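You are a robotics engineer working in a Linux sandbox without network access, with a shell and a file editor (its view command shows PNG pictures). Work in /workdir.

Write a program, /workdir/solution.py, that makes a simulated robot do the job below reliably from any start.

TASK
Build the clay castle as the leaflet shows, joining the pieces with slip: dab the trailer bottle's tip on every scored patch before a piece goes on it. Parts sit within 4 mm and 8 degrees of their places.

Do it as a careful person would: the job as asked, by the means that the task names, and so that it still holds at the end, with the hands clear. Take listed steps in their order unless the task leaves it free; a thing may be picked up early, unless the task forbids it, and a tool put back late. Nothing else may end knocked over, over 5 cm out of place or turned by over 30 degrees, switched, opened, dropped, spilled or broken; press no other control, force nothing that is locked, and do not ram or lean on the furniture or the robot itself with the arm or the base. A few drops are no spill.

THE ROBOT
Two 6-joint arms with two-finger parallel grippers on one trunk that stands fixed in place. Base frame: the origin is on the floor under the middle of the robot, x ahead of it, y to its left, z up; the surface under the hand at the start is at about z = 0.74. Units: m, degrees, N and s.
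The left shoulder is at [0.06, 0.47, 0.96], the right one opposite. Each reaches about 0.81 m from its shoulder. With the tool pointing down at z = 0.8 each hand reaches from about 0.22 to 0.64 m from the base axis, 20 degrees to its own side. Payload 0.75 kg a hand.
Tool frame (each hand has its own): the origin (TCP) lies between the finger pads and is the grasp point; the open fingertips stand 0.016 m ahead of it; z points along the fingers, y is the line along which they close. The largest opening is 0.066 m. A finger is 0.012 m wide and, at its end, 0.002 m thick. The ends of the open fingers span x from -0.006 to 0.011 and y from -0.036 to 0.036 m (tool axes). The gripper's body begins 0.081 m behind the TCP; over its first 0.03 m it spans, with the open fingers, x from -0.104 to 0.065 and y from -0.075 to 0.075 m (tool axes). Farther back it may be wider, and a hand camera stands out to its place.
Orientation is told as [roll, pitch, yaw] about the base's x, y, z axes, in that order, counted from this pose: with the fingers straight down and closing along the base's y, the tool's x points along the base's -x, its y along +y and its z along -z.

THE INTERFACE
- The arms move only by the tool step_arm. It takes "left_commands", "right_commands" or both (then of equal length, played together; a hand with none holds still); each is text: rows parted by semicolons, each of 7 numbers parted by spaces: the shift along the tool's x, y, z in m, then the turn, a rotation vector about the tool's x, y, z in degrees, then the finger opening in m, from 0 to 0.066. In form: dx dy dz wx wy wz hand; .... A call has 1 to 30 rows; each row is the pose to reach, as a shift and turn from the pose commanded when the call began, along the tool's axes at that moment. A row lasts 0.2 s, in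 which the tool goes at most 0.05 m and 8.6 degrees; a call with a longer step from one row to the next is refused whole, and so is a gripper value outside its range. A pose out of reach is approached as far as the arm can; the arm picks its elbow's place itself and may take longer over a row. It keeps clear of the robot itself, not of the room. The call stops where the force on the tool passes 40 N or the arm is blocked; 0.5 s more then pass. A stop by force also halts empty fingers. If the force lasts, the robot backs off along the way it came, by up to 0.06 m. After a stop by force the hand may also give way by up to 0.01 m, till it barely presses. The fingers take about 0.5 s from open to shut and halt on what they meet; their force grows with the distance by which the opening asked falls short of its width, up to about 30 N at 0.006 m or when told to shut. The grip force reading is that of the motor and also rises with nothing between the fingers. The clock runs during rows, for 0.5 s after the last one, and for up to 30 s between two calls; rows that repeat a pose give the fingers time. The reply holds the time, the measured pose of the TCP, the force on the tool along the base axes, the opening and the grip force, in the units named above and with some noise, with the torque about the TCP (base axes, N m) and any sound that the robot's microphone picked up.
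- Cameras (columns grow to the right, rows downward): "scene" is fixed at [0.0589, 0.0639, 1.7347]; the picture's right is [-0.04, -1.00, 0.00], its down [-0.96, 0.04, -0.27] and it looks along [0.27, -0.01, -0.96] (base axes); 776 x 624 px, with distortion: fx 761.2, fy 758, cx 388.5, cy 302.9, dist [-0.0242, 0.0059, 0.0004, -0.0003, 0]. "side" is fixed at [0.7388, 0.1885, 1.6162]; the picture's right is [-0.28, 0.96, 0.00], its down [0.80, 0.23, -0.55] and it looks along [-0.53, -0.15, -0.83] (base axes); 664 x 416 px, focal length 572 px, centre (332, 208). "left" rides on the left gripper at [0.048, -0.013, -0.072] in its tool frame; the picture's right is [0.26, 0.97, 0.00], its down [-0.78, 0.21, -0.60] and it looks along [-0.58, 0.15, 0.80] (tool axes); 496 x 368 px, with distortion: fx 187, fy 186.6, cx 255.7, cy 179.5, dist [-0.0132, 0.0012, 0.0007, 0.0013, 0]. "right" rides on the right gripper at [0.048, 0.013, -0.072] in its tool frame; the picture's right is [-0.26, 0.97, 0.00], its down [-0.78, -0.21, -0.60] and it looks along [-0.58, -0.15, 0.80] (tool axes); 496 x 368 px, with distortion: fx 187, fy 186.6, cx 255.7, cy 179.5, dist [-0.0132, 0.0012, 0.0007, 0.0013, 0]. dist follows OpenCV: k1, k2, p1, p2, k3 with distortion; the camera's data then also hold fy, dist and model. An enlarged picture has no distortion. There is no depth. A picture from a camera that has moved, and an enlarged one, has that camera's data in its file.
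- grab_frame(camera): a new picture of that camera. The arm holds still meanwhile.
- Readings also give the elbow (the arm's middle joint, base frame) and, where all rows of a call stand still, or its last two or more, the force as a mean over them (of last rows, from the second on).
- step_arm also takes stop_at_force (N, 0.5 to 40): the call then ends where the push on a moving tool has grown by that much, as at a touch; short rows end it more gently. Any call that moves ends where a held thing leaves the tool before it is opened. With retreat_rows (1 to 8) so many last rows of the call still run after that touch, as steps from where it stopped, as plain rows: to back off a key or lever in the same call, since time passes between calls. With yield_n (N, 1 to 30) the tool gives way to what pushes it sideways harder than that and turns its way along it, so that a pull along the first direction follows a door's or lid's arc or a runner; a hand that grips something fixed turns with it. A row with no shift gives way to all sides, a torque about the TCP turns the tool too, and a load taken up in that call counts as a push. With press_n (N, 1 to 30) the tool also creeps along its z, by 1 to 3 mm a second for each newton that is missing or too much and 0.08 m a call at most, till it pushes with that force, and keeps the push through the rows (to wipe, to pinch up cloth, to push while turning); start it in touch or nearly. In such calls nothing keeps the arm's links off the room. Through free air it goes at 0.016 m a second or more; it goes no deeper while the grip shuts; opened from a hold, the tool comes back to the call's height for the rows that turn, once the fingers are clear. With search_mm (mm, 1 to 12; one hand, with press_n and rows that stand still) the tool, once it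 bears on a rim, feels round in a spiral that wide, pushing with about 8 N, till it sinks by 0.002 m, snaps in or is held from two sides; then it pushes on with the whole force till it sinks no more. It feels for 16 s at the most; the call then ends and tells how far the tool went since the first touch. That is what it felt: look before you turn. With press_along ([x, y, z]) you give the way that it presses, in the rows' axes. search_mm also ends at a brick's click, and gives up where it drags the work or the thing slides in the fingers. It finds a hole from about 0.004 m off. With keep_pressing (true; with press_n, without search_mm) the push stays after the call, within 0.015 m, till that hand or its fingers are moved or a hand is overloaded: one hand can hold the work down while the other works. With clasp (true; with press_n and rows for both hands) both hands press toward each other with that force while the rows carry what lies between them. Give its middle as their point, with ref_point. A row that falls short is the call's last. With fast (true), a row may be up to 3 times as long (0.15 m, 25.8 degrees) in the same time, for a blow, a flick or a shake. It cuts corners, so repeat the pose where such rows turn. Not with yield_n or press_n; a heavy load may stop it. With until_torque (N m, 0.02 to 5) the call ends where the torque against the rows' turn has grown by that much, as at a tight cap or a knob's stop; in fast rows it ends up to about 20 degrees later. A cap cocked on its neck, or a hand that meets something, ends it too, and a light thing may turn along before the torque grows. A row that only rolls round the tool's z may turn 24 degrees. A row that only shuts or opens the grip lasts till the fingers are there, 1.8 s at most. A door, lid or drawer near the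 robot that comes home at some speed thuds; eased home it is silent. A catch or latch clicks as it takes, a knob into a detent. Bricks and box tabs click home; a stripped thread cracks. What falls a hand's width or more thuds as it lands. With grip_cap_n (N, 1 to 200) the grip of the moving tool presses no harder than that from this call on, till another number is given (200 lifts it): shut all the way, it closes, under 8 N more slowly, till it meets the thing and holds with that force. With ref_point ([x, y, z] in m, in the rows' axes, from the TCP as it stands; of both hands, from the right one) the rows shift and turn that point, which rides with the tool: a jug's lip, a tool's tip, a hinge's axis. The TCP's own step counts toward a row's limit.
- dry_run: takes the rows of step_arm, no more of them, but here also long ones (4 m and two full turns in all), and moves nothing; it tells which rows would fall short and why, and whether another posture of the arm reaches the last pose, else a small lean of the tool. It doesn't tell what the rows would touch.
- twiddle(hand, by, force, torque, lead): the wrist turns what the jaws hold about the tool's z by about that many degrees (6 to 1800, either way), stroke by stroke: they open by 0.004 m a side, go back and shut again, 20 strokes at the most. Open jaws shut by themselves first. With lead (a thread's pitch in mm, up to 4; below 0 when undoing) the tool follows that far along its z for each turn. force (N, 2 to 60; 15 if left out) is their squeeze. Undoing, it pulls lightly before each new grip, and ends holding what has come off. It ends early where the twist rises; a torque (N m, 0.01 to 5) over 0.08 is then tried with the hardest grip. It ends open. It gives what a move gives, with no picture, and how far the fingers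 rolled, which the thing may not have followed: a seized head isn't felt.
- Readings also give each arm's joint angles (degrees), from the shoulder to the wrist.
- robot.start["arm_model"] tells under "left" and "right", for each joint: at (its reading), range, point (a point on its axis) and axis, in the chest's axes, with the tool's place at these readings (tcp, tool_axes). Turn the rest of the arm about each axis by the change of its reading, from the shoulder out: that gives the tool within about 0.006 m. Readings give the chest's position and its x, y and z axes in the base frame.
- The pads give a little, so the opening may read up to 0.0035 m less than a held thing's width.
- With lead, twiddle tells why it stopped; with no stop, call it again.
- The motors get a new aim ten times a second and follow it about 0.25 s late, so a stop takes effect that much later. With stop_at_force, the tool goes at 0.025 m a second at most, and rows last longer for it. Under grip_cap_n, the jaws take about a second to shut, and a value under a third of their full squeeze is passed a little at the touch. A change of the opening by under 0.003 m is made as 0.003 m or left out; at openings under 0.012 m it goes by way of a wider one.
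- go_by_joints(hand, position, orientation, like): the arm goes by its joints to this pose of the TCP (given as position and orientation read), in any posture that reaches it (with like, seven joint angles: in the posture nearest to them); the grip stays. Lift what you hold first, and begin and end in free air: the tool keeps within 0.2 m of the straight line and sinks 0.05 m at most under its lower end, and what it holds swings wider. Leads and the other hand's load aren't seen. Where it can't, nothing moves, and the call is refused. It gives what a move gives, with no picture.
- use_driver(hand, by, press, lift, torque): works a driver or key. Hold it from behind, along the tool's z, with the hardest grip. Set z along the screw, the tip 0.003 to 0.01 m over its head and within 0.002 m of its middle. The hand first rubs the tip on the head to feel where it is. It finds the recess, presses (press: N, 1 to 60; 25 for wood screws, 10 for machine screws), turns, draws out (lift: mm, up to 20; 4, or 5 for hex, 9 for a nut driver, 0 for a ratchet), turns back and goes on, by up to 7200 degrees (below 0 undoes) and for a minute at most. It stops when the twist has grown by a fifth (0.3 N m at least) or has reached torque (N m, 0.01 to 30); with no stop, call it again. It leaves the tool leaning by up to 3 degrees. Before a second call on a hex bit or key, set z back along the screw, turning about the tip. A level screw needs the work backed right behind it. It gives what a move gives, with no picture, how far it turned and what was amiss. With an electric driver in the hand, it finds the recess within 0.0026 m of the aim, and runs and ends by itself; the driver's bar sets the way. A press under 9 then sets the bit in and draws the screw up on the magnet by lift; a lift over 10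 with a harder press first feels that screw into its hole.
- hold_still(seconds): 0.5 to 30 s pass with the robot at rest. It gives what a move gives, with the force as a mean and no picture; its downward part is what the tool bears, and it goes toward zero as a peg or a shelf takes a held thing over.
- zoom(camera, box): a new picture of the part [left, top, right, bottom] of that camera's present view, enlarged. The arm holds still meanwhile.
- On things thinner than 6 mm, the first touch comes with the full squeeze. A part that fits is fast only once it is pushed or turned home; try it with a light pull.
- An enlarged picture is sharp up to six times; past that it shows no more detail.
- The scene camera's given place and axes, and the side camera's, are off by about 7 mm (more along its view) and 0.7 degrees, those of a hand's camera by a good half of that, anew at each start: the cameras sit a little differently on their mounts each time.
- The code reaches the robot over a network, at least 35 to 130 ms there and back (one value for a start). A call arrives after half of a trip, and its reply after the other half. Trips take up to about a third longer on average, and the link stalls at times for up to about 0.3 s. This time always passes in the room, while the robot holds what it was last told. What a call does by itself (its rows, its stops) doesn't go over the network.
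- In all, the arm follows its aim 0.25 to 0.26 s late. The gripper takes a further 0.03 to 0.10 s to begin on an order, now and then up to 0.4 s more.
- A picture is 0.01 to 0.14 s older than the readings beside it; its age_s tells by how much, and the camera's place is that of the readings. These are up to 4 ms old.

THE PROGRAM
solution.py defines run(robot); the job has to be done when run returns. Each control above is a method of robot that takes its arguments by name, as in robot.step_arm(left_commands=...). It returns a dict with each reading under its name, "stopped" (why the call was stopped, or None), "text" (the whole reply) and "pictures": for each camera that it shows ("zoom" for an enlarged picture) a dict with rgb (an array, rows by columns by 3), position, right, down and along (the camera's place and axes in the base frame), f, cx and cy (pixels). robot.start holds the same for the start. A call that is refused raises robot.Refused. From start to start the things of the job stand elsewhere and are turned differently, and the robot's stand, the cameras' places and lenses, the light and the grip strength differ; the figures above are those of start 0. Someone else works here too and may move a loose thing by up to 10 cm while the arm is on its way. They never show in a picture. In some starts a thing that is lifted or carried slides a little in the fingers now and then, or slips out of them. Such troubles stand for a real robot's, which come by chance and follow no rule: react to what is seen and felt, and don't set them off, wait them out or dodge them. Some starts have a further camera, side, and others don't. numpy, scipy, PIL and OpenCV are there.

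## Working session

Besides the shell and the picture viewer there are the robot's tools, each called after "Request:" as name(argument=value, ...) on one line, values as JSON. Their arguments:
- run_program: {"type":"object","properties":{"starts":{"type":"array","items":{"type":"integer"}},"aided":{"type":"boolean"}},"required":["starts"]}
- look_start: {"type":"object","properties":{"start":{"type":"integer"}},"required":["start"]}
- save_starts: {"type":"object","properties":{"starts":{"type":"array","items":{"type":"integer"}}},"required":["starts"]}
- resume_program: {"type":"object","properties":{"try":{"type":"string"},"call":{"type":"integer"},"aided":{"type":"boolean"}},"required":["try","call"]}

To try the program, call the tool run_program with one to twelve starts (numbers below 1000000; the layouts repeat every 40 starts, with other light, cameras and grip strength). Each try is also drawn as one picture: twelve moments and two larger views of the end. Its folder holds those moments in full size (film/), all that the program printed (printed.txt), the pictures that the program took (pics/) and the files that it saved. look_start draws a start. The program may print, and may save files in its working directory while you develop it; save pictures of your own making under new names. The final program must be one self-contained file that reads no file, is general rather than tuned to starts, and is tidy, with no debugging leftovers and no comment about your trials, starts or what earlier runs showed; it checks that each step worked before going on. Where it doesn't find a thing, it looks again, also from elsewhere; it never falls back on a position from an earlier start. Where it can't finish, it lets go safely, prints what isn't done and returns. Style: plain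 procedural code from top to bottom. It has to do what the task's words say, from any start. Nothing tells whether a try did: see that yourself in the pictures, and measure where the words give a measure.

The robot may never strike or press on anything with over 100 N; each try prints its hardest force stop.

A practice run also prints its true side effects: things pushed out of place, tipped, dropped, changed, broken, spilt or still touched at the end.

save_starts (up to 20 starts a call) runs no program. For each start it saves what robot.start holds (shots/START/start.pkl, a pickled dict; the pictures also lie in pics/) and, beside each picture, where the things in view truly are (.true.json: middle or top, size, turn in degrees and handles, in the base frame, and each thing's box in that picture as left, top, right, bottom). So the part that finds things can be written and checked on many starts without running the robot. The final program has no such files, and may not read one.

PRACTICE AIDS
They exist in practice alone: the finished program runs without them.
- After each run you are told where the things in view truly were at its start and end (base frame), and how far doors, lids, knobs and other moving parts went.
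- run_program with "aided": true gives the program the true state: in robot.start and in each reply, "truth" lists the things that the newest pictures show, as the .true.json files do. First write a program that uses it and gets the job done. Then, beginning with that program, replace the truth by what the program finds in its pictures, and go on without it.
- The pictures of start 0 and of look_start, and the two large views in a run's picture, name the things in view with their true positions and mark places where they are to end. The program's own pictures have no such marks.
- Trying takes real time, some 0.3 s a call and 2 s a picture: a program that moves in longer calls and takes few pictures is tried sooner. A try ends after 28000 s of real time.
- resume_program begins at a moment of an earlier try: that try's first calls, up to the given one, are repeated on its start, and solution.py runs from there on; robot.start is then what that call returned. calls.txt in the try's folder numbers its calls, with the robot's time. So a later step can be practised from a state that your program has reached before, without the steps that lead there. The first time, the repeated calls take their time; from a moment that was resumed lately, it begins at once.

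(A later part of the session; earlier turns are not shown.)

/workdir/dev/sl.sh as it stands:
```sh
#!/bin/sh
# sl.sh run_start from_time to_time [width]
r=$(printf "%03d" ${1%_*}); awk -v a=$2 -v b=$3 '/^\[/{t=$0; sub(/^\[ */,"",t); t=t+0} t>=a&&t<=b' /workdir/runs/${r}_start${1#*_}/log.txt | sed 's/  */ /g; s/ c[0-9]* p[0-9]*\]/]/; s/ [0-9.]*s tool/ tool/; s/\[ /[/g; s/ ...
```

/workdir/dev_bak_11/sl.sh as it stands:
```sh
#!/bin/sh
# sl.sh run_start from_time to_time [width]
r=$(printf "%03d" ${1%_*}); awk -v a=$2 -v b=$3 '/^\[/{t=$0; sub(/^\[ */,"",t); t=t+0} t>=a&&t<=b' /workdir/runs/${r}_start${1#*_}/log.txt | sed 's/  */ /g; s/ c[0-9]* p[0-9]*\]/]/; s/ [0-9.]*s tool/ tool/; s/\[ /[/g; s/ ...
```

```bash
cd /workdir; python3 dev/score.py 60 | cut -c1-170; cd dev; sh sl.sh 60_6103 325 395 200; sh sl.sh 60_6096 555 645 200; cat p9_route.py
```

```text
060_start6084 11 max 2.1 mm 1 deg tilt 2 | wind(-1.0,1.5,0.0) shor(2.0,-0.5,0.0) squa(1.0,1.5,-0.0) pyra(1.0,1.5,1.0)
060_start6095 11 max 3.4 mm 1 deg tilt 1 | cone(-0.7,-2.5,-0.0) shor(-2.0,-1.5,1.0) cone(-2.3,-2.5,-0.0) batt(0.0,-2.5,1.0) squa(-2.0,-1.5,-0.0) pyra(-1.0,-1.5,-0.0)
060_start6096 11 max 353.3 mm 30 deg tilt 90 | roun(314.8,156.7,-35.0) cone(-28.8,174.7,-80.0) roun(172.9,124.1,-10.0) cone(-125.8,129.8,-80.0) pyra(-18.2,86.6,-104.0)
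060_start6097 11 max 2.5 mm 1 deg tilt 2 | gate(-1.0,-1.5,0.0) shor(-1.0,-1.5,0.0) cone(0.3,-2.5,-0.0) batt(-1.0,-1.5,1.0) squa(-1.0,-1.5,-0.0) pyra(-2.0,-1.5,-0.0)
060_start6098 11 max 1.8 mm 1 deg tilt 1 | gate(-1.0,-1.5,0.0)
060_start6100 11 max 4.3 mm 1 deg tilt 1 | gate(3.4,-2.6,0.0) wind(2.0,0.4,0.0) roun(-2.0,0.2,0.0) cone(1.4,-1.2,-0.0) batt(3.2,0.4,-0.0) pyra(2.2,0.4,-0.0)
060_start6101 11 max 3.0 mm 1 deg tilt 1 | roun(-1.7,-0.5,1.0) shor(-3.0,-0.5,0.0) roun(1.7,-1.5,0.0)
060_start6103 11 max 272.6 mm 44 deg tilt 2 | gate(-191.3,-28.8,-10.0) roun(-202.7,-9.2,-10.0) cone(67.6,-170.2,-80.0) shor(-110.1,-172.1,-10.0) roun(-247.9,-113.0,-10.0)
060_start6105 11 max 2.7 mm 1 deg tilt 2 | cone(0.3,2.7,-0.0)
060_start6106 11 max 2.1 mm 2 deg tilt 1 | gate(-2.0,0.5,0.0) wind(-2.0,-0.5,0.0)
060_start6109 11 max 2.6 mm 1 deg tilt 1 | wind(-0.5,2.5,0.0) shor(0.1,-1.9,0.0)
060_start6111 11 max 2.1 mm 2 deg tilt 2 | wind(2.0,0.5,0.0) shor(-1.0,1.5,1.0)
[326] touch miss [0.3 1.3 0.7][0.2 0 0.] F [1.0, 1.7, 6.6]
[328] touch miss [-0.8 1.9 2.7][0.1 0.1 0.] F [2.3, 4.4, 8.9]
[328] touch_down -> -2.0 0.0s
[330] touch miss [-1.6 1. 0.8][0 0.2 0.4] F [0.4, 0.5, 5.0]
[332] touch miss [-2.3 2. 3.1][-0.1 0.3 0.2] F [-0.8, 0.9, 9.3]
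[332] touch_down -> -1.6 0.0s
[334] touch miss [-3. 1.5 1.][-0.2 0.4 0.2] F [-0.8, -1.2, 7.3]
[337] touch miss [-2.9 1.8 3.][-0.1 0.3 0.2] F [0.5, 1.8, 11.4]
[337] touch_down -> -1.7 0.0s
[338] fingers 33.6 -> 33.5
[338] L47 r q0.66 h tool[0.2 0.3 0.1][0.1 0. -0.] short wall(94,0.68,0.55)[0.8 0 -0.][0 0 0.2] floor(499,0.78,0.72)[-1.9 -1.2 0.][0 0. 0.3] true-mine [0 -0.6 1.6]
[340] measure_castle 1
[342] L48 r q0.71 h tool[0.2 -0.3 0.3][0.1 0.1 -0.] short wall(77,0.73,0.53)[-0.2 -0.2 0.][0 0. -1.] floor(550,0.81,0.76)[0 0.1 -0.][0 -0.1 0.1] true-mine [0.1 -0.3 1.6]
[342] SEAT short wall off [-1.2 0.5] true-mine [0.2 -0.2 1.6]
[342] take_in short wall age [152]
[342] measure_castle -1
[344] L49 r q0.86 h tool[0 -0.4 -0.3][0 0 0.1] floor(537,0.88,0.80)[0.1 -0.1 0.][0 0. -0.]
[344] seats true-mine win 0.1 -0.4 sho 0.1 -1.0
[344] pick short wall right tilt 1 at [228. 70.1 746.4] cost 1.3 
[350] miss [1.1 -0.7 -1.1][-0.3 0.1 0.1] F [-0.2, -3.3, 1.2]
[350] L50 r q0.91 h tool[0.5 0.2 0.8][0. 0.1 -0.] short wall(136,0.93,0.82)[-0.4 0.4 0.6][0.3 0.5 0.]
!!!! 352 s: the right arm stopped: out of reach
[352] recover 
[360] P51 0.4s lost [] tipped [('bottle', 0), ('turret', 1), ('spire', 1), ('short wall', 1), ('cone', 2)] unknown []
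[360] ROUND ['short wall', 'gate wall']
[360] pick short wall right tilt 1 at [227.6 70.5 747.] cost 1.1 
[370] miss [1.4 0.3 0.9][0 0.2 0.6] F [1.6, 0.7, 2.5]
[370] L52 r q0.89 h tool[-0.1 0.1 0.2][0. 0. -0.] short wall(133,0.91,0.74)[0 0.1 -0.1][0.1 0. 0.1]
!!!! 371 s: the right arm stopped: out of reach
[371] recover 
[379] P53 0.3s lost [] tipped [('bottle', 0), ('turret', 1), ('spire', 1), ('short wall', 1), ('cone', 2)] unknown []
[379] ROUND ['short wall', 'gate wall']
[379] pick short wall right tilt 1 at [227.6 70.6 746.9] cost 1.1 
[389] miss [1.1 -1.6 -2.3][-0.2 -0.2 -0.4] F [0.1, -5.2, 2.1]
[389] L54 r q0.91 h tool[-0.1 0.2 0.1][0. 0.1 -0.] short wall(138,0.93,0.79)[-0.3 0.2 0.5][-0.1 0.2 0.1]
!!!! 391 s: the right arm stopped: out of reach
[391] recover 
[555] touch miss [1.3 -1.6 2.5][0 -0.2 -0.2] F [-2.3, 0.5, 9.0]
[555] touch_down -> 0.0 0.0s
[556] fingers 62.4 -> 61.9
[558] pick turret right tilt 30 at [195.8 -52. 748.] cost 4.8 
[564] miss [2.9 0. 3.8][-0.1 -0.6 -0.2] F [0.4, 0.9, 1.6]
[564] L89 r q0.77 h tool[0.4 -0.6 -0.9][0. 0 0.] turret(76,0.79,0.63)[0 0.4 0.][0 0. -0.]
[566] miss [0 0.3 0.][0.3 0.1 0.1] F [1.7, 2.1, 1.1]
[566] L90 r q0.81 h tool[0.1 0 -0.3][-0.1 0 0.] turret(78,0.83,0.67)[-0.1 -0.2 0.][0 0. -0.4]
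[568] miss [0.3 -1.6 -1.1][0 0.1 0.1] F [1.2, 0.9, 1.3]
[571] miss [0.1 -0.8 -0.6][-0.2 0.1 -0.3] F [-0.3, -2.3, 1.5]
[572] fingers 0.0 -> 28.9
[573] bring_to_castle turret
[579] L91 r q0.86 h0.75 tool[-0.2 0 1.1][0. -0.1 -0.1] floor(314,0.87,0.75)[0.2 0.1 -0.][0. 0 0.1] held(124)[-1.7 -0.1 2.6][0.1 -0.3 -0.2] true-mine [0.4 0.5 2.3]
[581] miss [-0.5 0.4 -1.4][-0.2 0.3 0.2] F [1.0, -0.1, 2.7]
[581] L92 r q1.03 h0.79 tool[0. 0 0.2][0. 0 -0.] held(124)[1.8 0.7 -2.][0 0.5 0.1] true-mine [-1.3 0.3 0.2]
[584] miss [0.9 -0.4 -0.2][-0.2 -0.2 0.1] F [1.0, 0.8, 1.5]
[584] L93 r q0.95 h0.90 tool[0.1 0. -0.3][0 0. -0.] held(111)[-1.9 -0.4 1.3][0. -3.5 -0.] true-mine [-0.9 -0.3 1.3]
[587] touch miss [0.1 0.5 1.3][0. 0.1 0.1] F [0.4, -0.8, 3.1]
[587] touch_down -> -1.2 0.0s
[589] fingers 53.4 -> 52.9
[590] measure_castle -1
[593] L94 r q0.67 h tool[-0.2 0. 0.4][0 0. 0.] turret(94,0.69,0.43)[-0.1 -0.4 -0.][0 0 -0.2] floor(601,0.77,0.70)[0.3 0. 0.][0. 0 -0.] true-mine [0.3 -0.7 0.7]
[593] SEAT turret off [-0.2 0.7] true-mine [0.5 -0.7 0.7]
[593] take_in turret age [55]
[593] measure_castle 1
[598] L95 r q0.75 h tool[-0.1 -0.2 -1.][0. -0.1 0.] floor(761,0.77,0.67)[-0.4 0.2 0.][0 0.1 -0.1]
[598] seats true-mine win -0.5 0.7 sho 0.1 0.1 sho 0.3 -0.2 gat -0.1 0.2 roo -0.4 0.3 tur -0.4 -0.2
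[598] ROUND ['spire', 'tower', 'tower']
[598] route -> 5.5s
[598] clear_away 
[598] route -> 5.2s
[598] route -> 5.1s
[598] route -> 4.9s
[598] route -> 4.6s
[598] route -> 4.8s
!!!! 598 s: no grasp takes the tower to its place
[598] recover 
[633] P96 0.6s lost [] tipped [('bottle', 0), ('tower', 90)] unknown ['tower']
[633] ROUND ['spire', 'tower', 'tower']
[639] L97 l q0.91 h tool[-0.1 0. -0.][-0.1 0. 0.1] tower(108,0.97,0.87)[-0.9 0.1 -1.1][1.8 0 -0.3]
[642] L98 l q0.90 h tool[-0.1 -0.3 0.][0 0. 0.] tower(127,0.97,0.81)[0.7 -0.3 3.4][-4.5 0. 0.4]
[642] route -> 4.5s
[642] clear_away 
[642] route -> 4.5s
[642] route -> 4.6s
[642] route -> 4.5s
[642] route -> 4.4s
[642] route -> 4.4s
!!!! 642 s: no grasp takes the tower to its place
[642] recover 


# ---------------------------------------------------------------- grasps, and routes by way of the board

# For each kind: the axis along which the fingers close, x and z of the spot that they pinch, how far their
# tips go past it (all in mm), and a cost.
PINCHES = {
    "window wall": [(1, 0, 44, 7, 0), (2, 0, 0, 7, 1)],
    "gate wall": [(1, 0, 46, 7, 0), (2, 22, 0, 7, 1)],
    "short wall": [(1, 0, 49.5, 7, 0), (1, 0, 10, 7, 1), (0, 0, 42, 7, 0.2), (0, 0, 28, 7, 0.4), (0, 0, 13, 7, 1)]
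    + [(1, x, z, 5, 1.5) for x in (-9, 9) for z in (49.5, 28, 7)],
    "roof": [(1, 0, 4.5, 7, 0)],
    "turret": [(1, 0, 14, 7, 0), (2, 0, 0, 7, 0.2), (1, 0, 14, -2, 0.5), (2, 0, 0, -2, 0.7)],
    "spire": [(1, 0, 5, 7, 0)],
    "tower": [(1, 0, 52, 7, 0), (1, 0, 36, 7, 0.3), (1, 0, 18, 7, 1.5), (1, 0, 62, 5, 2.5), (1, 0, 67, 4, 4)],
    "cone": [(1, 0, 5, 7, 0)],
    "bottle": [(1, 0, 112, 7, 0), (1, 0, 96, 7, 0.2), (1, 0, 82, 7, 0.5)],
}
PADS = np.array([2.65, 0, 11]) * MM
SELF_RIGHTING = ("cone", "spire")  # Let go on the edge of their foot, these settle upright.
CARRY_COST = 3.0
LETTING_GO = 3 * MM  # The fingers need to open this much less to let go than to come down around a thing.


def grasps_of(kind):
    """Tool poses in the thing's frame, with the fingertips inside its outline; their widths and costs."""
    shape, found = SHAPES[kind], []
    low, high = shape.parts[0].corners.min(0), shape.parts[0].corners.max(0)
    for (axis, x, z, past, cost), sign, angle in itertools.product(PINCHES[kind], (1, -1), range(0, 360, 10)):
        closing = sign * np.eye(3)[axis]
        along = rot_about(closing * angle * DEG) @ np.eye(3)[(axis + 1) % 3]
        across = np.cross(closing, along)
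        spot = np.where(closing, (low + high) / 2, np.array([x, 0, z]) * MM)
        room = np.where(along > 0, high - spot, spot - low) - 1.6 * MM - 5 * MM * np.abs(across)
        advance = min([past * MM] + [r / abs(a) for r, a in zip(room, along) if abs(a) > 0.1])
        T = pose(np.c_[across, closing, along], spot + (advance - 16 * MM) * along - PADS[0] * across)
        if (sign > 0 or axis == 2) and advance > -2.5 * MM and gap([body("palm", T)], [body(kind, np.eye(4))]) > 0:
            found.append((T, (high - low)[axis], cost + max(across[2], 0) + (7 * MM - advance) / (15 * MM)))
    return Record(**dict(zip(("T", "width", "cost"), map(np.array, zip(*found)))))


def way_out(tool):
    """The most upward direction that keeps the open fingers on both sides of a thing."""
    way = UP - tool[2, 1] * tool[:3, 1]
    return way / np.linalg.norm(way)


def corridor(tool, opening, others, rise):
    return min(gap(hand_solids(shifted(tool, h * way_out(tool)), opening), others, 14 * MM)
               for h in np.linspace(0, rise, int(rise / 0.02) + 2))


def crowding(tool, width, others, rise, slack=0.0):
    """A cost that grows as the open hand, on its way down, comes near other things or the ground."""
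    opening = min(width + 12 * MM, WIDEST)
    near = corridor(tool, opening, others, rise)
    low = gap(hand_solids(tool, opening), [TABLE, WORLD.board], 1 * MM)
    if near < -2 * MM - slack or low < -2.5 * MM - slack:
        return np.inf
    return 3 * (1 - near / (14 * MM)) ** 2 + 4 * max(1.5 - near / MM, 0) + (1 - low / MM) / 2


def roomy_opening(tool, width, others):
    """The opening that leaves most room on both sides of each finger."""
    def room(opening):
        low = gap(hand_solids(tool, opening), [TABLE, WORLD.board], 1 * MM)
        return min(corridor(tool, opening, others, 0.02), (opening - width) / 2) + 2 * low

    return max((min(width + extra * MM, WIDEST) for extra in (7, 10, 13, 18, 24)), key=room)


def hand_costs(arm, tools, rise, slack=0.0):
    """The discomfort of many tool poses and of those above them; infinite where the palm would meet the board."""
    cost = np.full(tools.shape[:-2], np.inf)
    chosen = (tools[..., 2, 2] < slack - 0.45) & (np.abs(tools[..., 2, 1]) < 0.65 + slack)
    some = tools[chosen]
    clear = (some[:, 2, :3] @ SHAPES["palm"].corners.T).min(1) + some[:, 2, 3] - BOARD_Z
    low = discomfort(arm, some, slack) + 6 * some[:, 2, 1] ** 2
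    low += np.where(clear < -3 * MM - 0.1 * slack, np.inf, np.maximum(1 - clear / (15 * MM), 0))
    some[:, 2, 3] += np.broadcast_to(rise, cost.shape)[chosen] + 12 * MM
    cost[chosen] = np.maximum(low, discomfort(arm, some, slack))
    return cost


def cheapest(cost, extra):
    """The index of the least cost and that cost; the part extra(index) is worked out only for the likely ones."""
    checked = np.zeros(len(cost), bool)
    while cost.min(initial=np.inf) < np.inf and not checked[cost.argmin()]:
        i = cost.argmin()
        cost[i], checked[i] = cost[i] + extra(i), True
    return (cost.argmin(), cost.min()) if len(cost) else (0, np.inf)


def free_places(piece, others, lying):
    """Poses in which a piece could rest on free parts of the board, with a cost for each."""
    board, shape, cell, corner = WORLD.board, piece.shape, 2 * MM, np.array([-0.4, -0.2])
    taken = np.zeros((200, 400), np.uint8)
    for thing in others:
        for part in thing.shape.parts:
            outline = ((apply(inverse(board.T) @ thing.T, part.corners)[:, :2] - corner) / cell).astype(np.int32)
            cv2.fillConvexPoly(taken, cv2.convexHull(outline), 1)
            cv2.polylines(taken, [cv2.convexHull(outline)], True, 1, 1 + 12 * among(thing, [WORLD.floor, WORLD.stand]))
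    room = cv2.distanceTransform(1 - taken, cv2.DIST_L2, 5) * cell
    spots = np.array(list(itertools.product(np.arange(-0.3, 0.301, 0.01), np.arange(-0.1, 0.101, 0.01))))
    zones = np.floor(spots[:, 0] / 0.0751) * 2 + (spots[:, 1] > 0)
    poses, costs = [], []
    faces = lying_faces(piece.kind) + [rot_x(40 * DEG)] * (piece.kind in SELF_RIGHTING)
    for R in [np.eye(3)] + (faces if lying else []):
        upright = R[2, 2] > 0.9
        for yaw in np.arange(0, 360 / (shape.turns or 360), 15) if upright else np.arange(0, 360, 30):
            turn = rot_z(yaw * DEG) @ R
            dots = (shape.parts[0].dots - shape.middle) @ turn.T
            foot = spots[:, None] + dots[:, :2]
            column, row = ((foot - corner) / cell).astype(int).transpose(2, 0, 1)
            inland = (board.shape.corners.max(0)[:2] - np.abs(foot)).min((1, 2))
            spare = np.minimum(room[row, column].min(1), 4 * (inland - 4 * MM))
            for zone in np.unique(zones):
                i = np.argmax(np.where(zones == zone, spare, -1))
                if spare[i] > 12 * MM:
                    middle = np.r_[spots[i], BOARD_Z - TABLE_Z - ((shape.corners - shape.middle) @ turn[2]).min()]
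                    poses.append(board.T @ pose(turn, middle - turn @ shape.middle))
                    costs.append(2 * max(1 - spare[i] / 0.05, 0) + 0.7 * (not upright))
    return np.array(poses).reshape(-1, 4, 4), np.array(costs)


def cheapest_chain(least):
    """least[state, arm, grasp] is the cost of holding so in state 0 (start), 1 (goal) or on the board.
    Gives the total and the carries as (from, to, arm, grasp)."""
    to_go, from_place = [least[1]], []
    for _ in range(3 if len(least) > 2 else 0):
        from_place.append((least[2:] + to_go[-1]).min((1, 2)) + CARRY_COST)
        to_go.append((least[2:] + from_place[-1][:, None, None]).min(0))
    totals = [(least[0] + cost).min() for cost in to_go]
    state, carries = 0, []
    for remaining in range(int(np.argmin(totals)), -1, -1):
        arm, grasp = np.unravel_index(np.argmin(least[state] + to_go[remaining]), least.shape[1:])
        target = 2 + np.argmin(least[2:, arm, grasp] + from_place[remaining - 1]) if remaining else 1
        carries.append((state, target, arm, grasp))
        state = target
    return min(totals), carries


def askew(tools, angle):
    """Tool poses turned about the upright line through their pads: the closing fingers then turn the thing."""
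    turned = pose(rot_z(angle)) @ tools
    turned[..., :3, 3] = tools[..., :3, 3] + (tools[..., :3, :3] - turned[..., :3, :3]) @ PADS
    return turned


def chain_through(piece, goals, goal_costs, places, place_costs, rise, others):
    """The first carry of the cheapest chain from where the piece is, by way of these places, to one of the goals."""
    grasps, likes = grasps_of(piece.kind), likes_of(piece.shape)
    skews = np.array([0] if piece.flat and not piece.shape.turns else [0, -14, 14, -27, 27]) * DEG
    poses = np.concatenate([[piece.T] * len(skews), goals, places])
    tools = (poses[:, None] @ likes)[:, :, None] @ grasps.T
    tools[:len(skews)] = [askew(tools[0], skew) for skew in skews]
    states = np.r_[[0] * len(skews), [1] * len(goals), 2 + np.arange(len(places))]
    extras = np.r_[np.abs(skews) / (6 * DEG), goal_costs, np.asarray(place_costs) / 2]
    spans = np.r_[0.032 * np.abs(np.sin(skews)), [-LETTING_GO] * len(goals), np.zeros(len(places))]
    tools = tools.reshape(-1, len(grasps.T), 4, 4)
    states, extras, spans = (np.repeat(a, len(likes)) for a in (states.astype(int), extras, spans))
    rises, first = np.where(states == 1, rise, 0.04), np.searchsorted(states, np.arange(states[-1] + 2))
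    cost = np.stack([hand_costs(arm, tools, rises[:, None]) + grasps.cost / 2 + extras[:, None]
                     for arm in WORLD.arms], 1)
    least, checked = np.minimum.reduceat(cost, first[:-1]), set()

    def best_in(state, arm, grasp):
        return first[state] + cost[first[state]:first[state + 1], arm, grasp].argmin()

    for _ in range(1500):
        total, carries = cheapest_chain(least)
        if total == np.inf:
            break
        holds = {(best_in(state, arm, grasp), grasp) for *ends, arm, grasp in carries for state in ends} - checked
        if not holds:
            _, end, arm, grasp = carries[0]
            start = best_in(0, arm, grasp)
            return Record(arm=WORLD.arms[arm], grasp=inverse(piece.T) @ tools[start, grasp], width=grasps.width[grasp],
                          span=grasps.width[grasp] + spans[start], cost=total, last=end == 1,
                          place=poses[best_in(end, arm, grasp) // len(likes)])
        for i, grasp in holds:
            cost[i, :, grasp] += crowding(tools[i, grasp], grasps.width[grasp] + spans[i], others, rises[i])
            least[states[i], :, grasp] = cost[first[states[i]]:first[states[i] + 1], :, grasp].min(0)
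        checked |= holds
    return None


def route(piece, goals, goal_costs, rise, near):
    """The first carry of the cheapest way to one of the goals, past the near things: straight there, or by new
    grasps on the board. None if there is no way."""
    others = near + [WORLD.leaflet, PLATFORM]
    carry = chain_through(piece, goals, goal_costs, np.zeros((0, 4, 4)), [], rise, others)
    if piece is not WORLD.bottle and (carry is None or carry.cost > CARRY_COST + 1.5):
        places, costs = free_places(piece, near, tilt_of(piece.T) > 40 * DEG)
        carry = chain_through(piece, goals, goal_costs, places, costs, rise, others) or carry
    return carry


def best_place(arm, poses, rise, extras=0.0):
    """The index of the pose that the held thing can best be set down in; less strict than the planning was."""
    others = present() + [WORLD.leaflet, PLATFORM]
    tools = poses @ inverse(arm.grip)
    cost = hand_costs(arm, tools, rise, 2.5 * DEG) + extras
    cost += 0.15 * np.nan_to_num(np.abs(joints_for(arm, tools) - arm.q).max(1))
    best, total = cheapest(cost, lambda i: crowding(tools[i], arm.width - LETTING_GO, others, rise, 1.5 * MM))
    if total == np.inf:
        raise Trouble(f"the {arm.held.kind} cannot be set down there as it is held")
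    return best
```

```bash
cd /workdir/dev; sed -n 1,78p p4_arm.py; sed -n 22,115p p6_travel.py; sed -n 166,248p pa_build.py; sed -n 626,652p pa_build.py
```

```text
# ---------------------------------------------------------------- the arms

TOOL_DOWN = np.diag([-1.0, 1.0, -1.0])
UPPER_ARM = np.array([0.0596, 0, 0.3])
FOREARM, WRIST_TO_TOOL, WIDEST = 0.3, 0.1997, 0.066
LOWEST = np.array([-120, -70, 31, -150, 18, -166]) * DEG
HIGHEST = np.array([120, 69, 160, 150, 116, 166]) * DEG
PLAY = np.array([0.25, 0.72, 0.36, 0.1, 0.1, 0.22]) * DEG
SAG = np.array([0.0, 1.15, 0.0, 0.0, 0.5, 0.0]) * DEG
ERROR_SPREAD = np.r_[np.array([1.2, 1.2, 1.2, 2.2, 2.2, 2.2]) * DEG, [1.5 * MM] * 3, [0.35 * DEG] * 3,
                     12 * MM, 12 * MM, 2 * MM, 0.15 * DEG, 0.15 * DEG, 0.8 * DEG, [0.9 * MM] * 3, [0.2 * DEG] * 3]


def shoulder_of(arm):
    return np.array([0.06, -0.47 * arm.side, 0.96])


def nearest_arm(point):
    return min(WORLD.arms, key=lambda arm: np.linalg.norm(shoulder_of(arm) - point))


def links(arm, q):
    """The elbow, the wrist and the tool's pose at these joint readings."""
    upper = rot_z(arm.side * q[0]) @ rot_y(q[1])
    lower = upper @ rot_y(q[2])
    R = lower @ rot_z(arm.side * q[3]) @ rot_y(q[4]) @ rot_z(arm.side * q[5])
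    elbow = shoulder_of(arm) + upper @ UPPER_ARM
    wrist = elbow + FOREARM * lower[:, 2]
    return elbow, wrist, pose(R, wrist + WRIST_TO_TOOL * R[:, 2])


def joints_of(arm, T):
    """The joint readings for read tool poses (any leading axes); NaN where a pose is out of reach."""
    x, y, z = np.moveaxis(T[..., :3, 3] - WRIST_TO_TOOL * T[..., :3, 2] - shoulder_of(arm), -1, 0)
    waist, out, upper = np.arctan2(y, x), np.hypot(x, y), np.linalg.norm(UPPER_ARM)
    cosine = (out * out + z * z - upper ** 2 - FOREARM ** 2) / (2 * upper * FOREARM)
    bend = np.arccos(np.where(np.abs(cosine) <= 1, cosine, np.nan))
    crank = np.arctan2(UPPER_ARM[0], UPPER_ARM[2])
    lean = np.arctan2(out, z) - np.arctan2(FOREARM * np.sin(bend), upper + FOREARM * np.cos(bend)) - crank
    pitch = (lean + bend + crank)[..., None]
    radial = np.cos(waist)[..., None] * T[..., 0, :3] + np.sin(waist)[..., None] * T[..., 1, :3]
    across = np.cos(waist)[..., None] * T[..., 1, :3] - np.sin(waist)[..., None] * T[..., 0, :3]
    under = np.cos(pitch) * radial - np.sin(pitch) * T[..., 2, :3]
    along = np.sin(pitch) * radial + np.cos(pitch) * T[..., 2, :3]
    return np.stack([arm.side * waist, lean, bend + crank, arm.side * np.arctan2(across[..., 2], under[..., 2]),
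                     np.arccos(np.clip(along[..., 2], -1, 1)),
                     arm.side * np.arctan2(along[..., 1], -along[..., 0])], -1)


def small_move(twist):
    return pose(rot_about(twist[3:]), twist[:3])


def base_error(error):
    return twisted(np.eye(4), error[12:18], np.array([0.4, 0, BOARD_Z]))


def tool_at(arm, q=None, error=None):
    """Where the fingers truly are at these readings. The error holds offsets of the joints, of the tool,
    of the base against the scene picture, and a rest that is true only near the last look."""
    q = arm.q if q is None else q
    error = arm.error if error is None else error
    return base_error(error) @ links(arm, q + error[:6])[2] @ small_move(error[6:12] + error[18:])


def joints_for(arm, T):
    """The readings at which the fingers truly have these poses."""
    error = arm.error
    return joints_of(arm, inverse(base_error(error)) @ T @ inverse(small_move(error[6:12] + error[18:]))) - error[:6]


def joint_room(q):
    """How far the nearest joint is from the end of its useful range (below 0: out of reach)."""
    return np.nan_to_num(np.minimum(q - LOWEST, HIGHEST - q).min(-1), nan=-1.0)


def gap(movers, things, far=0.03):
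    """About the least distance between two groups of solids (below 0 if they overlap), or far if it is more."""
    middles = np.array([middle_of(t) for t in things]).reshape(-1, 3)
    radii = np.array([t.shape.radius for t in things])
    for mover in movers:
        for i in np.flatnonzero(np.linalg.norm(middles - middle_of(mover), axis=1) - radii < mover.shape.radius + far):
            T = inverse(things[i].T) @ mover.T
            own, other = mover.shape, things[i].shape
            apart = np.linalg.norm(apply(T, own.middles)[:, None] - other.middles, axis=2)
            for j, k in np.argwhere(apart - own.radii[:, None] - other.radii < far):
                a, b = own.parts[j], other.parts[k]
                if (apply(T, a.corners) @ b.planes[:, :3].T + b.planes[:, 3]).min(0).max() < far:
                    depths = [apply(move, one.dots) @ two.planes[:, :3].T + two.planes[:, 3]
                              for one, two, move in ((a, b, T), (b, a, inverse(T)))]
                    far = min(far, max(min(d.max(1).min() for d in depths), *(d.min(0).max() for d in depths)))
    return far


def discomfort(arm, tools, slack=0.0):
    """For true poses of the tool: a cost that grows with its tilt and near the joints' ends; infinite out of reach."""
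    room = joint_room(joints_for(arm, tools))
    tilt = np.arccos(np.clip(-tools[..., 2, 2], -1, 1))
    cost = (tilt / (45 * DEG)) ** 2 + 2 * np.clip(1 - room / (18 * DEG), 0, 1) ** 2
    return np.where((room > -slack) & (tilt < 63 * DEG + slack), cost, np.inf)


def lifted(arm, q, height):
    """Readings for the tool so much higher, drawn in toward the shoulder where the arm would be too short."""
    _, wrist, tool = links(arm, q)
    out = wrist + height * UP - shoulder_of(arm)
    allowed = np.sqrt(max(np.linalg.norm(wrist - shoulder_of(arm)), 0.585) ** 2 - out[2] ** 2)
    inward = out * [1, 1, 0] * max(1 - allowed / np.linalg.norm(out[:2]), 0)
    higher = joints_of(arm, shifted(tool, height * UP - inward))
    if not np.abs(higher - q).max() < 70 * DEG:
        higher = q - np.eye(6)[1] * height / 0.5
    return np.clip(higher, np.minimum(LOWEST, q), np.maximum(HIGHEST, q))


def steps_between(arm, a, b):
    twist = twist_between(links(arm, a)[2], links(arm, b)[2])
    return np.linspace(a, b, int(np.linalg.norm(twist[:3]) / 0.02 + np.abs(b - a).max() / (14 * DEG)) + 2)[1:]


def ways_between(arm, a, b):
    """Ways from one set of readings to another, as the readings to pass: straight, and with a load also bent
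    to either side, as far as it stays over the board."""
    yield []
    start, end = (tool_at(arm, q)[:3, 3] for q in (a, b))
    side = np.cross(UP, end - start)
    if arm.held is not None and np.linalg.norm(side) > 0.08:
        for sway, share in itertools.product((0, -0.04, 0.04, -0.08, 0.08), (0.5, 0.75, 0.25)):
            q, point = a + share * (b - a), start + share * (end - start) + sway * side / np.linalg.norm(side)
            bend = joints_for(arm, pose(tool_at(arm, q)[:3, :3], point))
            inland = WORLD.board.shape.corners.max(0) - np.abs(apply(inverse(WORLD.board.T), point))
            if inland[:2].min() > 0.05 and joint_room(bend) > 0 and np.abs(bend - q).max() < 35 * DEG:
                yield [bend]


def way_to(arm, goal):
    """Legs that lead to the goal readings, no higher over the things than is needed."""
    things = present() + WORLD.fixtures
    ends = [tool_at(arm, q) for q in (arm.q, goal)]
    end_gaps = [gap(with_load(arm, T), things) for T in ends]
    far = np.linalg.norm(twist_between(*ends) * [1, 1, 0, 0.1, 0.1, 0.1]) > 0.05
    lowest = BOARD_Z + (0.10 if arm.held is None else 0.055) * far

    def spare_along(vias, worst):
        stops, spare = np.vstack([steps_between(arm, a, b) for a, b in zip([arm.q] + vias, vias + [goal])]), 1.0
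        for q in np.vstack([stops[2::4], stops[::4], stops[1::2]]):
            tool = tool_at(arm, q)
            needed = min([22 * MM] + [g - 3 * MM + 0.4 * np.linalg.norm(twist_between(T, tool) * [1, 1, 0, .1, .1, .1])
                                      for g, T in zip(end_gaps, ends)])
            spare = min(spare, gap(with_load(arm, tool), things, needed + 1 * MM) - needed)
            if spare < worst:
                break
        return spare

    best = (-14 * MM, None)
    levels = [max(lowest, T[2, 3]) + np.array([0, 0.025, 0.055, 0.09, 0.135, 0.19, 0.25]) for T in ends]
    for pair in sorted(itertools.product(*levels), key=lambda pair: sum(pair) + max(pair)):
        up, down = ([lifted(arm, q, level - T[2, 3])] if level > T[2, 3] + 4 * MM else []
                    for q, T, level in zip((arm.q, goal), ends, pair))
        for bends in ways_between(arm, (up + [arm.q])[0], (down + [goal])[0]):
            vias = up + bends + down
            spare = spare_along(vias, 0.0 if bends else best[0])
            if spare >= 0:
                return [(q, 1) for q in vias]
            if spare > best[0] and not bends:
                best = (spare, vias)
    if best[1] is None:
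        raise Trouble(f"the {arm.name} hand has no free way")
    return [(q, 1) for q in best[1]]


def put_away(arm):
    """Free the hand: the bottle goes into its stand, a piece onto the board."""
    piece = arm.held
    if piece is WORLD.bottle:
        likes = likes_of(piece.shape)
        return put_down(arm, WORLD.stand, IN_STAND @ likes, 0.082, 6 * (1 - likes[:, 0, 0]) ** 0.5)
    places, extras = free_places(piece, present(), True)
    likes = likes_of(piece.shape)
    places = (inverse(WORLD.board.T) @ places[:, None] @ likes).reshape(-1, 4, 4)
    put_down(arm, WORLD.board, places, extras=3 * np.repeat(extras, len(likes)))


def lay_down(arm):
    """The last resort for a thing that sits badly in the fingers: lower it by feel on a free place, and let go."""
    piece = arm.held
    places, costs = free_places(body("cone", np.eye(4)), present(), False)
    tools = np.array([pose(tool_at(arm)[:3, :3], T[:3, 3] + (0.03 + 2 * piece.shape.radius) * UP) for T in places])
    tool = tools[np.argmin(3 * costs + discomfort(arm, tools))] if len(places) else tool_at(arm)
    approach(arm, tool)
    while settle(arm, joints_for(arm, tool), touch=True) < 3 * MM and tool[2, 3] > BOARD_Z + 0.02:
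        tool = shifted(tool, -5 * MM * UP)
    piece.lost, arm.held = True, None
    set_fingers(arm, WIDEST)
    back_off(arm, 0.06 * UP)


def free_hand(arm):
    for _ in range(3):
        try:
            return put_away(arm)
        except Trouble:
            if arm.held is None:
                raise
            back_off(arm, 0.02 * UP)
    lay_down(arm)
    raise Trouble(f"the {arm.name} hand could only lay down what it held")


def move_on_board(piece, carry):
    pick(piece, carry)
    put_down(carry.arm, WORLD.board, inverse(WORLD.board.T) @ carry.place @ likes_of(piece.shape))
    look(carry.arm, [piece], corners_of(piece))


def clear_away(points, works_without):
    """Move the loose piece away that keeps the hand from these points; works_without(pieces) tells which it is."""
    def distance(place):
        return np.linalg.norm((points - place)[:, :2], axis=1).min()

    loose = sorted((t for t in present() if among(t, WORLD.pieces)), key=lambda t: distance(middle_of(t)))
    for count, blocker in enumerate(loose[:6], 1):
        if works_without(loose[:count]):
            inspect(blocker)
            near = without(present(), blocker)
            places, costs = free_places(blocker, near, False)
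            costs += [12 * max(1 - distance(T[:3, 3]) / 0.17, 0) for T in places]
            carry = route(blocker, places, costs, 0.04, near) if len(places) else None
            if carry:
                move_on_board(blocker, carry)
            return carry is not None
    return False


def bring_near(piece, goal, rise, ghosts=()):
    """Set a piece down anew, as often as needed, till one carry takes it to the goal. Gives that carry.

    ghosts stand in for pieces that will be in the castle by then."""
    def route_without(pieces):
        return route(piece, [goal], [0], rise, without(present(), piece, *pieces) + list(ghosts))

    for _ in range(7):
        inspect(piece)
        carry = route_without([])
        if carry is None:
            if not clear_away(np.array([middle_of(piece), goal[:3, 3]]), route_without):
                break
        elif carry.last:
            return carry
        else:
            move_on_board(piece, carry)
    piece.lost = True
    raise Trouble(f"no grasp takes the {piece.kind} to its place")

    return all(WORLD.time + seconds - patch.dabbed < SLIP_LIFE for patch in step.patches)


def build_round(steps):
    """Lay the round's pieces ready, dab their patches, and join as many as the slip stays wet for."""
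    if steps[0].tried is not None:
        return review(steps[0])
    for piece in WORLD.pieces:
        if not piece.lost:
            inspect(piece)
    chosen, ghosts = [], []
    for step in steps:
        goal = WORLD.floor.T @ step.place
        free = [t for t in without(WORLD.pieces, *chosen) if t.kind == step.kind and not t.lost]
        if not free:
            raise Trouble(f"a {step.kind} is not found")
        chosen.append(min(free, key=lambda t: np.linalg.norm(t.T[:3, 3] - goal[:3, 3])))
        bring_near(chosen[-1], goal, step.rise, ghosts)
        ghosts.append(body(step.kind, goal))
    if not stays_wet(steps[0], CARRY_TIME):
        dab([patch for step in steps for patch in step.patches])
    for step, piece in zip(steps, chosen):
        if not stays_wet(step, CARRY_TIME):
            return
        join(piece, bring_near(piece, WORLD.floor.T @ step.place, step.rise), step)
```

```bash
cd /workdir; ls; wc -l dev/p[0-9a]_*.py; ls runs | tail -15
```

```text
__pycache__
build.sh
dev
dev_bak_1
dev_bak_10
dev_bak_11
dev_bak_2
dev_bak_3
dev_bak_4
dev_bak_5
dev_bak_6
dev_bak_7
dev_bak_8
dev_bak_9
mont.py
pics
plans
runs
shots
show.py
solution.py
start0
truth_all.json
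   248 dev/p1_shapes.py
   268 dev/p2_vision.py
   286 dev/p3_survey.py
   188 dev/p4_arm.py
    84 dev/p5_identify.py
   136 dev/p6_travel.py
   231 dev/p7_look.py
   180 dev/p8_locate.py
   208 dev/p9_route.py
   723 dev/pa_build.py
  2552 total
059_start6051
059_start6052
059_start6054
060_start6084
060_start6095
060_start6096
060_start6097
060_start6098
060_start6100
060_start6101
060_start6103
060_start6105
060_start6106
060_start6109
060_start6111
```

```bash
cd /workdir; cat dev/p9_route.py
```

```text
# ---------------------------------------------------------------- grasps, and routes by way of the board

# For each kind: the axis along which the fingers close, x and z of the spot that they pinch, how far their
# tips go past it (all in mm), and a cost.
PINCHES = {
    "window wall": [(1, 0, 44, 7, 0), (2, 0, 0, 7, 1)],
    "gate wall": [(1, 0, 46, 7, 0), (2, 22, 0, 7, 1)],
    "short wall": [(1, 0, 49.5, 7, 0), (1, 0, 10, 7, 1), (0, 0, 42, 7, 0.2), (0, 0, 28, 7, 0.4), (0, 0, 13, 7, 1)]
    + [(1, x, z, 5, 1.5) for x in (-9, 9) for z in (49.5, 28, 7)],
    "roof": [(1, 0, 4.5, 7, 0)],
    "turret": [(1, 0, 14, 7, 0), (2, 0, 0, 7, 0.2), (1, 0, 14, -2, 0.5), (2, 0, 0, -2, 0.7)],
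    "spire": [(1, 0, 5, 7, 0)],
    "tower": [(1, 0, 52, 7, 0), (1, 0, 36, 7, 0.3), (1, 0, 18, 7, 1.5), (1, 0, 62, 5, 2.5), (1, 0, 67, 4, 4)],
    "cone": [(1, 0, 5, 7, 0)],
    "bottle": [(1, 0, 112, 7, 0), (1, 0, 96, 7, 0.2), (1, 0, 82, 7, 0.5)],
}
PADS = np.array([2.65, 0, 11]) * MM
SELF_RIGHTING = ("cone", "spire")  # Let go on the edge of their foot, these settle upright.
CARRY_COST = 3.0
LETTING_GO = 3 * MM  # The fingers need to open this much less to let go than to come down around a thing.


def grasps_of(kind):
    """Tool poses in the thing's frame, with the fingertips inside its outline; their widths and costs."""
    shape, found = SHAPES[kind], []
    low, high = shape.parts[0].corners.min(0), shape.parts[0].corners.max(0)
    for (axis, x, z, past, cost), sign, angle in itertools.product(PINCHES[kind], (1, -1), range(0, 360, 10)):
        closing = sign * np.eye(3)[axis]
        along = rot_about(closing * angle * DEG) @ np.eye(3)[(axis + 1) % 3]
        across = np.cross(closing, along)
        spot = np.where(closing, (low + high) / 2, np.array([x, 0, z]) * MM)
        room = np.where(along > 0, high - spot, spot - low) - 1.6 * MM - 5 * MM * np.abs(across)
        advance = min([past * MM] + [r / abs(a) for r, a in zip(room, along) if abs(a) > 0.1])
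        T = pose(np.c_[across, closing, along], spot + (advance - 16 * MM) * along - PADS[0] * across)
        if (sign > 0 or axis == 2) and advance > -2.5 * MM and gap([body("palm", T)], [body(kind, np.eye(4))]) > 0:
            found.append((T, (high - low)[axis], cost + max(across[2], 0) + (7 * MM - advance) / (15 * MM)))
    return Record(**dict(zip(("T", "width", "cost"), map(np.array, zip(*found)))))


def way_out(tool):
    """The most upward direction that keeps the open fingers on both sides of a thing."""
    way = UP - tool[2, 1] * tool[:3, 1]
    return way / np.linalg.norm(way)


def corridor(tool, opening, others, rise):
    return min(gap(hand_solids(shifted(tool, h * way_out(tool)), opening), others, 14 * MM)
               for h in np.linspace(0, rise, int(rise / 0.02) + 2))


def crowding(tool, width, others, rise, slack=0.0):
    """A cost that grows as the open hand, on its way down, comes near other things or the ground."""
    opening = min(width + 12 * MM, WIDEST)
    near = corridor(tool, opening, others, rise)
    low = gap(hand_solids(tool, opening), [TABLE, WORLD.board], 1 * MM)
    if near < -2 * MM - slack or low < -2.5 * MM - slack:
        return np.inf
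    return 3 * (1 - near / (14 * MM)) ** 2 + 4 * max(1.5 - near / MM, 0) + (1 - low / MM) / 2


def roomy_opening(tool, width, others):
    """The opening that leaves most room on both sides of each finger."""
    def room(opening):
        low = gap(hand_solids(tool, opening), [TABLE, WORLD.board], 1 * MM)
        return min(corridor(tool, opening, others, 0.02), (opening - width) / 2) + 2 * low

    return max((min(width + extra * MM, WIDEST) for extra in (7, 10, 13, 18, 24)), key=room)


def hand_costs(arm, tools, rise, slack=0.0):
    """The discomfort of many tool poses and of those above them; infinite where the palm would meet the board."""
    cost = np.full(tools.shape[:-2], np.inf)
    chosen = (tools[..., 2, 2] < slack - 0.45) & (np.abs(tools[..., 2, 1]) < 0.65 + slack)
    some = tools[chosen]
    clear = (some[:, 2, :3] @ SHAPES["palm"].corners.T).min(1) + some[:, 2, 3] - BOARD_Z
    low = discomfort(arm, some, slack) + 6 * some[:, 2, 1] ** 2
    low += np.where(clear < -3 * MM - 0.1 * slack, np.inf, np.maximum(1 - clear / (15 * MM), 0))
    some[:, 2, 3] += np.broadcast_to(rise, cost.shape)[chosen] + 12 * MM
    cost[chosen] = np.maximum(low, discomfort(arm, some, slack))
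    return cost


def cheapest(cost, extra):
    """The index of the least cost and that cost; the part extra(index) is worked out only for the likely ones."""
    checked = np.zeros(len(cost), bool)
    while cost.min(initial=np.inf) < np.inf and not checked[cost.argmin()]:
        i = cost.argmin()
        cost[i], checked[i] = cost[i] + extra(i), True
    return (cost.argmin(), cost.min()) if len(cost) else (0, np.inf)


def free_places(piece, others, lying):
    """Poses in which a piece could rest on free parts of the board, with a cost for each."""
    board, shape, cell, corner = WORLD.board, piece.shape, 2 * MM, np.array([-0.4, -0.2])
    taken = np.zeros((200, 400), np.uint8)
    for thing in others:
        for part in thing.shape.parts:
            outline = ((apply(inverse(board.T) @ thing.T, part.corners)[:, :2] - corner) / cell).astype(np.int32)
            cv2.fillConvexPoly(taken, cv2.convexHull(outline), 1)
            cv2.polylines(taken, [cv2.convexHull(outline)], True, 1, 1 + 12 * among(thing, [WORLD.floor, WORLD.stand]))
    room = cv2.distanceTransform(1 - taken, cv2.DIST_L2, 5) * cell
    spots = np.array(list(itertools.product(np.arange(-0.3, 0.301, 0.01), np.arange(-0.1, 0.101, 0.01))))
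    zones = np.floor(spots[:, 0] / 0.0751) * 2 + (spots[:, 1] > 0)
    poses, costs = [], []
    faces = lying_faces(piece.kind) + [rot_x(40 * DEG)] * (piece.kind in SELF_RIGHTING)
    for R in [np.eye(3)] + (faces if lying else []):
        upright = R[2, 2] > 0.9
        for yaw in np.arange(0, 360 / (shape.turns or 360), 15) if upright else np.arange(0, 360, 30):
            turn = rot_z(yaw * DEG) @ R
            dots = (shape.parts[0].dots - shape.middle) @ turn.T
            foot = spots[:, None] + dots[:, :2]
            column, row = ((foot - corner) / cell).astype(int).transpose(2, 0, 1)
            inland = (board.shape.corners.max(0)[:2] - np.abs(foot)).min((1, 2))
            spare = np.minimum(room[row, column].min(1), 4 * (inland - 4 * MM))
            for zone in np.unique(zones):
                i = np.argmax(np.where(zones == zone, spare, -1))
                if spare[i] > 12 * MM:
                    middle = np.r_[spots[i], BOARD_Z - TABLE_Z - ((shape.corners - shape.middle) @ turn[2]).min()]
                    poses.append(board.T @ pose(turn, middle - turn @ shape.middle))
                    costs.append(2 * max(1 - spare[i] / 0.05, 0) + 0.7 * (not upright))
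    return np.array(poses).reshape(-1, 4, 4), np.array(costs)


def cheapest_chain(least):
    """least[state, arm, grasp] is the cost of holding so in state 0 (start), 1 (goal) or on the board.
    Gives the total and the carries as (from, to, arm, grasp)."""
    to_go, from_place = [least[1]], []
    for _ in range(3 if len(least) > 2 else 0):
        from_place.append((least[2:] + to_go[-1]).min((1, 2)) + CARRY_COST)
        to_go.append((least[2:] + from_place[-1][:, None, None]).min(0))
    totals = [(least[0] + cost).min() for cost in to_go]
    state, carries = 0, []
    for remaining in range(int(np.argmin(totals)), -1, -1):
        arm, grasp = np.unravel_index(np.argmin(least[state] + to_go[remaining]), least.shape[1:])
        target = 2 + np.argmin(least[2:, arm, grasp] + from_place[remaining - 1]) if remaining else 1
        carries.append((state, target, arm, grasp))
        state = target
    return min(totals), carries


def askew(tools, angle):
    """Tool poses turned about the upright line through their pads: the closing fingers then turn the thing."""
    turned = pose(rot_z(angle)) @ tools
    turned[..., :3, 3] = tools[..., :3, 3] + (tools[..., :3, :3] - turned[..., :3, :3]) @ PADS
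    return turned


def chain_through(piece, goals, goal_costs, places, place_costs, rise, others):
    """The first carry of the cheapest chain from where the piece is, by way of these places, to one of the goals."""
    grasps, likes = grasps_of(piece.kind), likes_of(piece.shape)
    skews = np.array([0] if piece.flat and not piece.shape.turns else [0, -14, 14, -27, 27]) * DEG
    poses = np.concatenate([[piece.T] * len(skews), goals, places])
    tools = (poses[:, None] @ likes)[:, :, None] @ grasps.T
    tools[:len(skews)] = [askew(tools[0], skew) for skew in skews]
    states = np.r_[[0] * len(skews), [1] * len(goals), 2 + np.arange(len(places))]
    extras = np.r_[np.abs(skews) / (6 * DEG), goal_costs, np.asarray(place_costs) / 2]
    spans = np.r_[0.032 * np.abs(np.sin(skews)), [-LETTING_GO] * len(goals), np.zeros(len(places))]
    tools = tools.reshape(-1, len(grasps.T), 4, 4)
    states, extras, spans = (np.repeat(a, len(likes)) for a in (states.astype(int), extras, spans))
    rises, first = np.where(states == 1, rise, 0.04), np.searchsorted(states, np.arange(states[-1] + 2))
    cost = np.stack([hand_costs(arm, tools, rises[:, None]) + grasps.cost / 2 + extras[:, None]
                     for arm in WORLD.arms], 1)
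    least, checked = np.minimum.reduceat(cost, first[:-1]), set()

    def best_in(state, arm, grasp):
        return first[state] + cost[first[state]:first[state + 1], arm, grasp].argmin()

    for _ in range(1500):
        total, carries = cheapest_chain(least)
        if total == np.inf:
            break
        holds = {(best_in(state, arm, grasp), grasp) for *ends, arm, grasp in carries for state in ends} - checked
        if not holds:
            _, end, arm, grasp = carries[0]
            start = best_in(0, arm, grasp)
            return Record(arm=WORLD.arms[arm], grasp=inverse(piece.T) @ tools[start, grasp], width=grasps.width[grasp],
                          span=grasps.width[grasp] + spans[start], cost=total, last=end == 1,
                          place=poses[best_in(end, arm, grasp) // len(likes)])
        for i, grasp in holds:
            cost[i, :, grasp] += crowding(tools[i, grasp], grasps.width[grasp] + spans[i], others, rises[i])
            least[states[i], :, grasp] = cost[first[states[i]]:first[states[i] + 1], :, grasp].min(0)
        checked |= holds
    return None


def route(piece, goals, goal_costs, rise, near):
    """The first carry of the cheapest way to one of the goals, past the near things: straight there, or by new
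    grasps on the board. None if there is no way."""
    others = near + [WORLD.leaflet, PLATFORM]
    carry = chain_through(piece, goals, goal_costs, np.zeros((0, 4, 4)), [], rise, others)
    if piece is not WORLD.bottle and (carry is None or carry.cost > CARRY_COST + 1.5):
        places, costs = free_places(piece, near, tilt_of(piece.T) > 40 * DEG)
        carry = chain_through(piece, goals, goal_costs, places, costs, rise, others) or carry
    return carry


def best_place(arm, poses, rise, extras=0.0):
    """The index of the pose that the held thing can best be set down in; less strict than the planning was."""
    others = present() + [WORLD.leaflet, PLATFORM]
    tools = poses @ inverse(arm.grip)
    cost = hand_costs(arm, tools, rise, 2.5 * DEG) + extras
    cost += 0.15 * np.nan_to_num(np.abs(joints_for(arm, tools) - arm.q).max(1))
    best, total = cheapest(cost, lambda i: crowding(tools[i], arm.width - LETTING_GO, others, rise, 1.5 * MM))
    if total == np.inf:
        raise Trouble(f"the {arm.held.kind} cannot be set down there as it is held")
    return best
```

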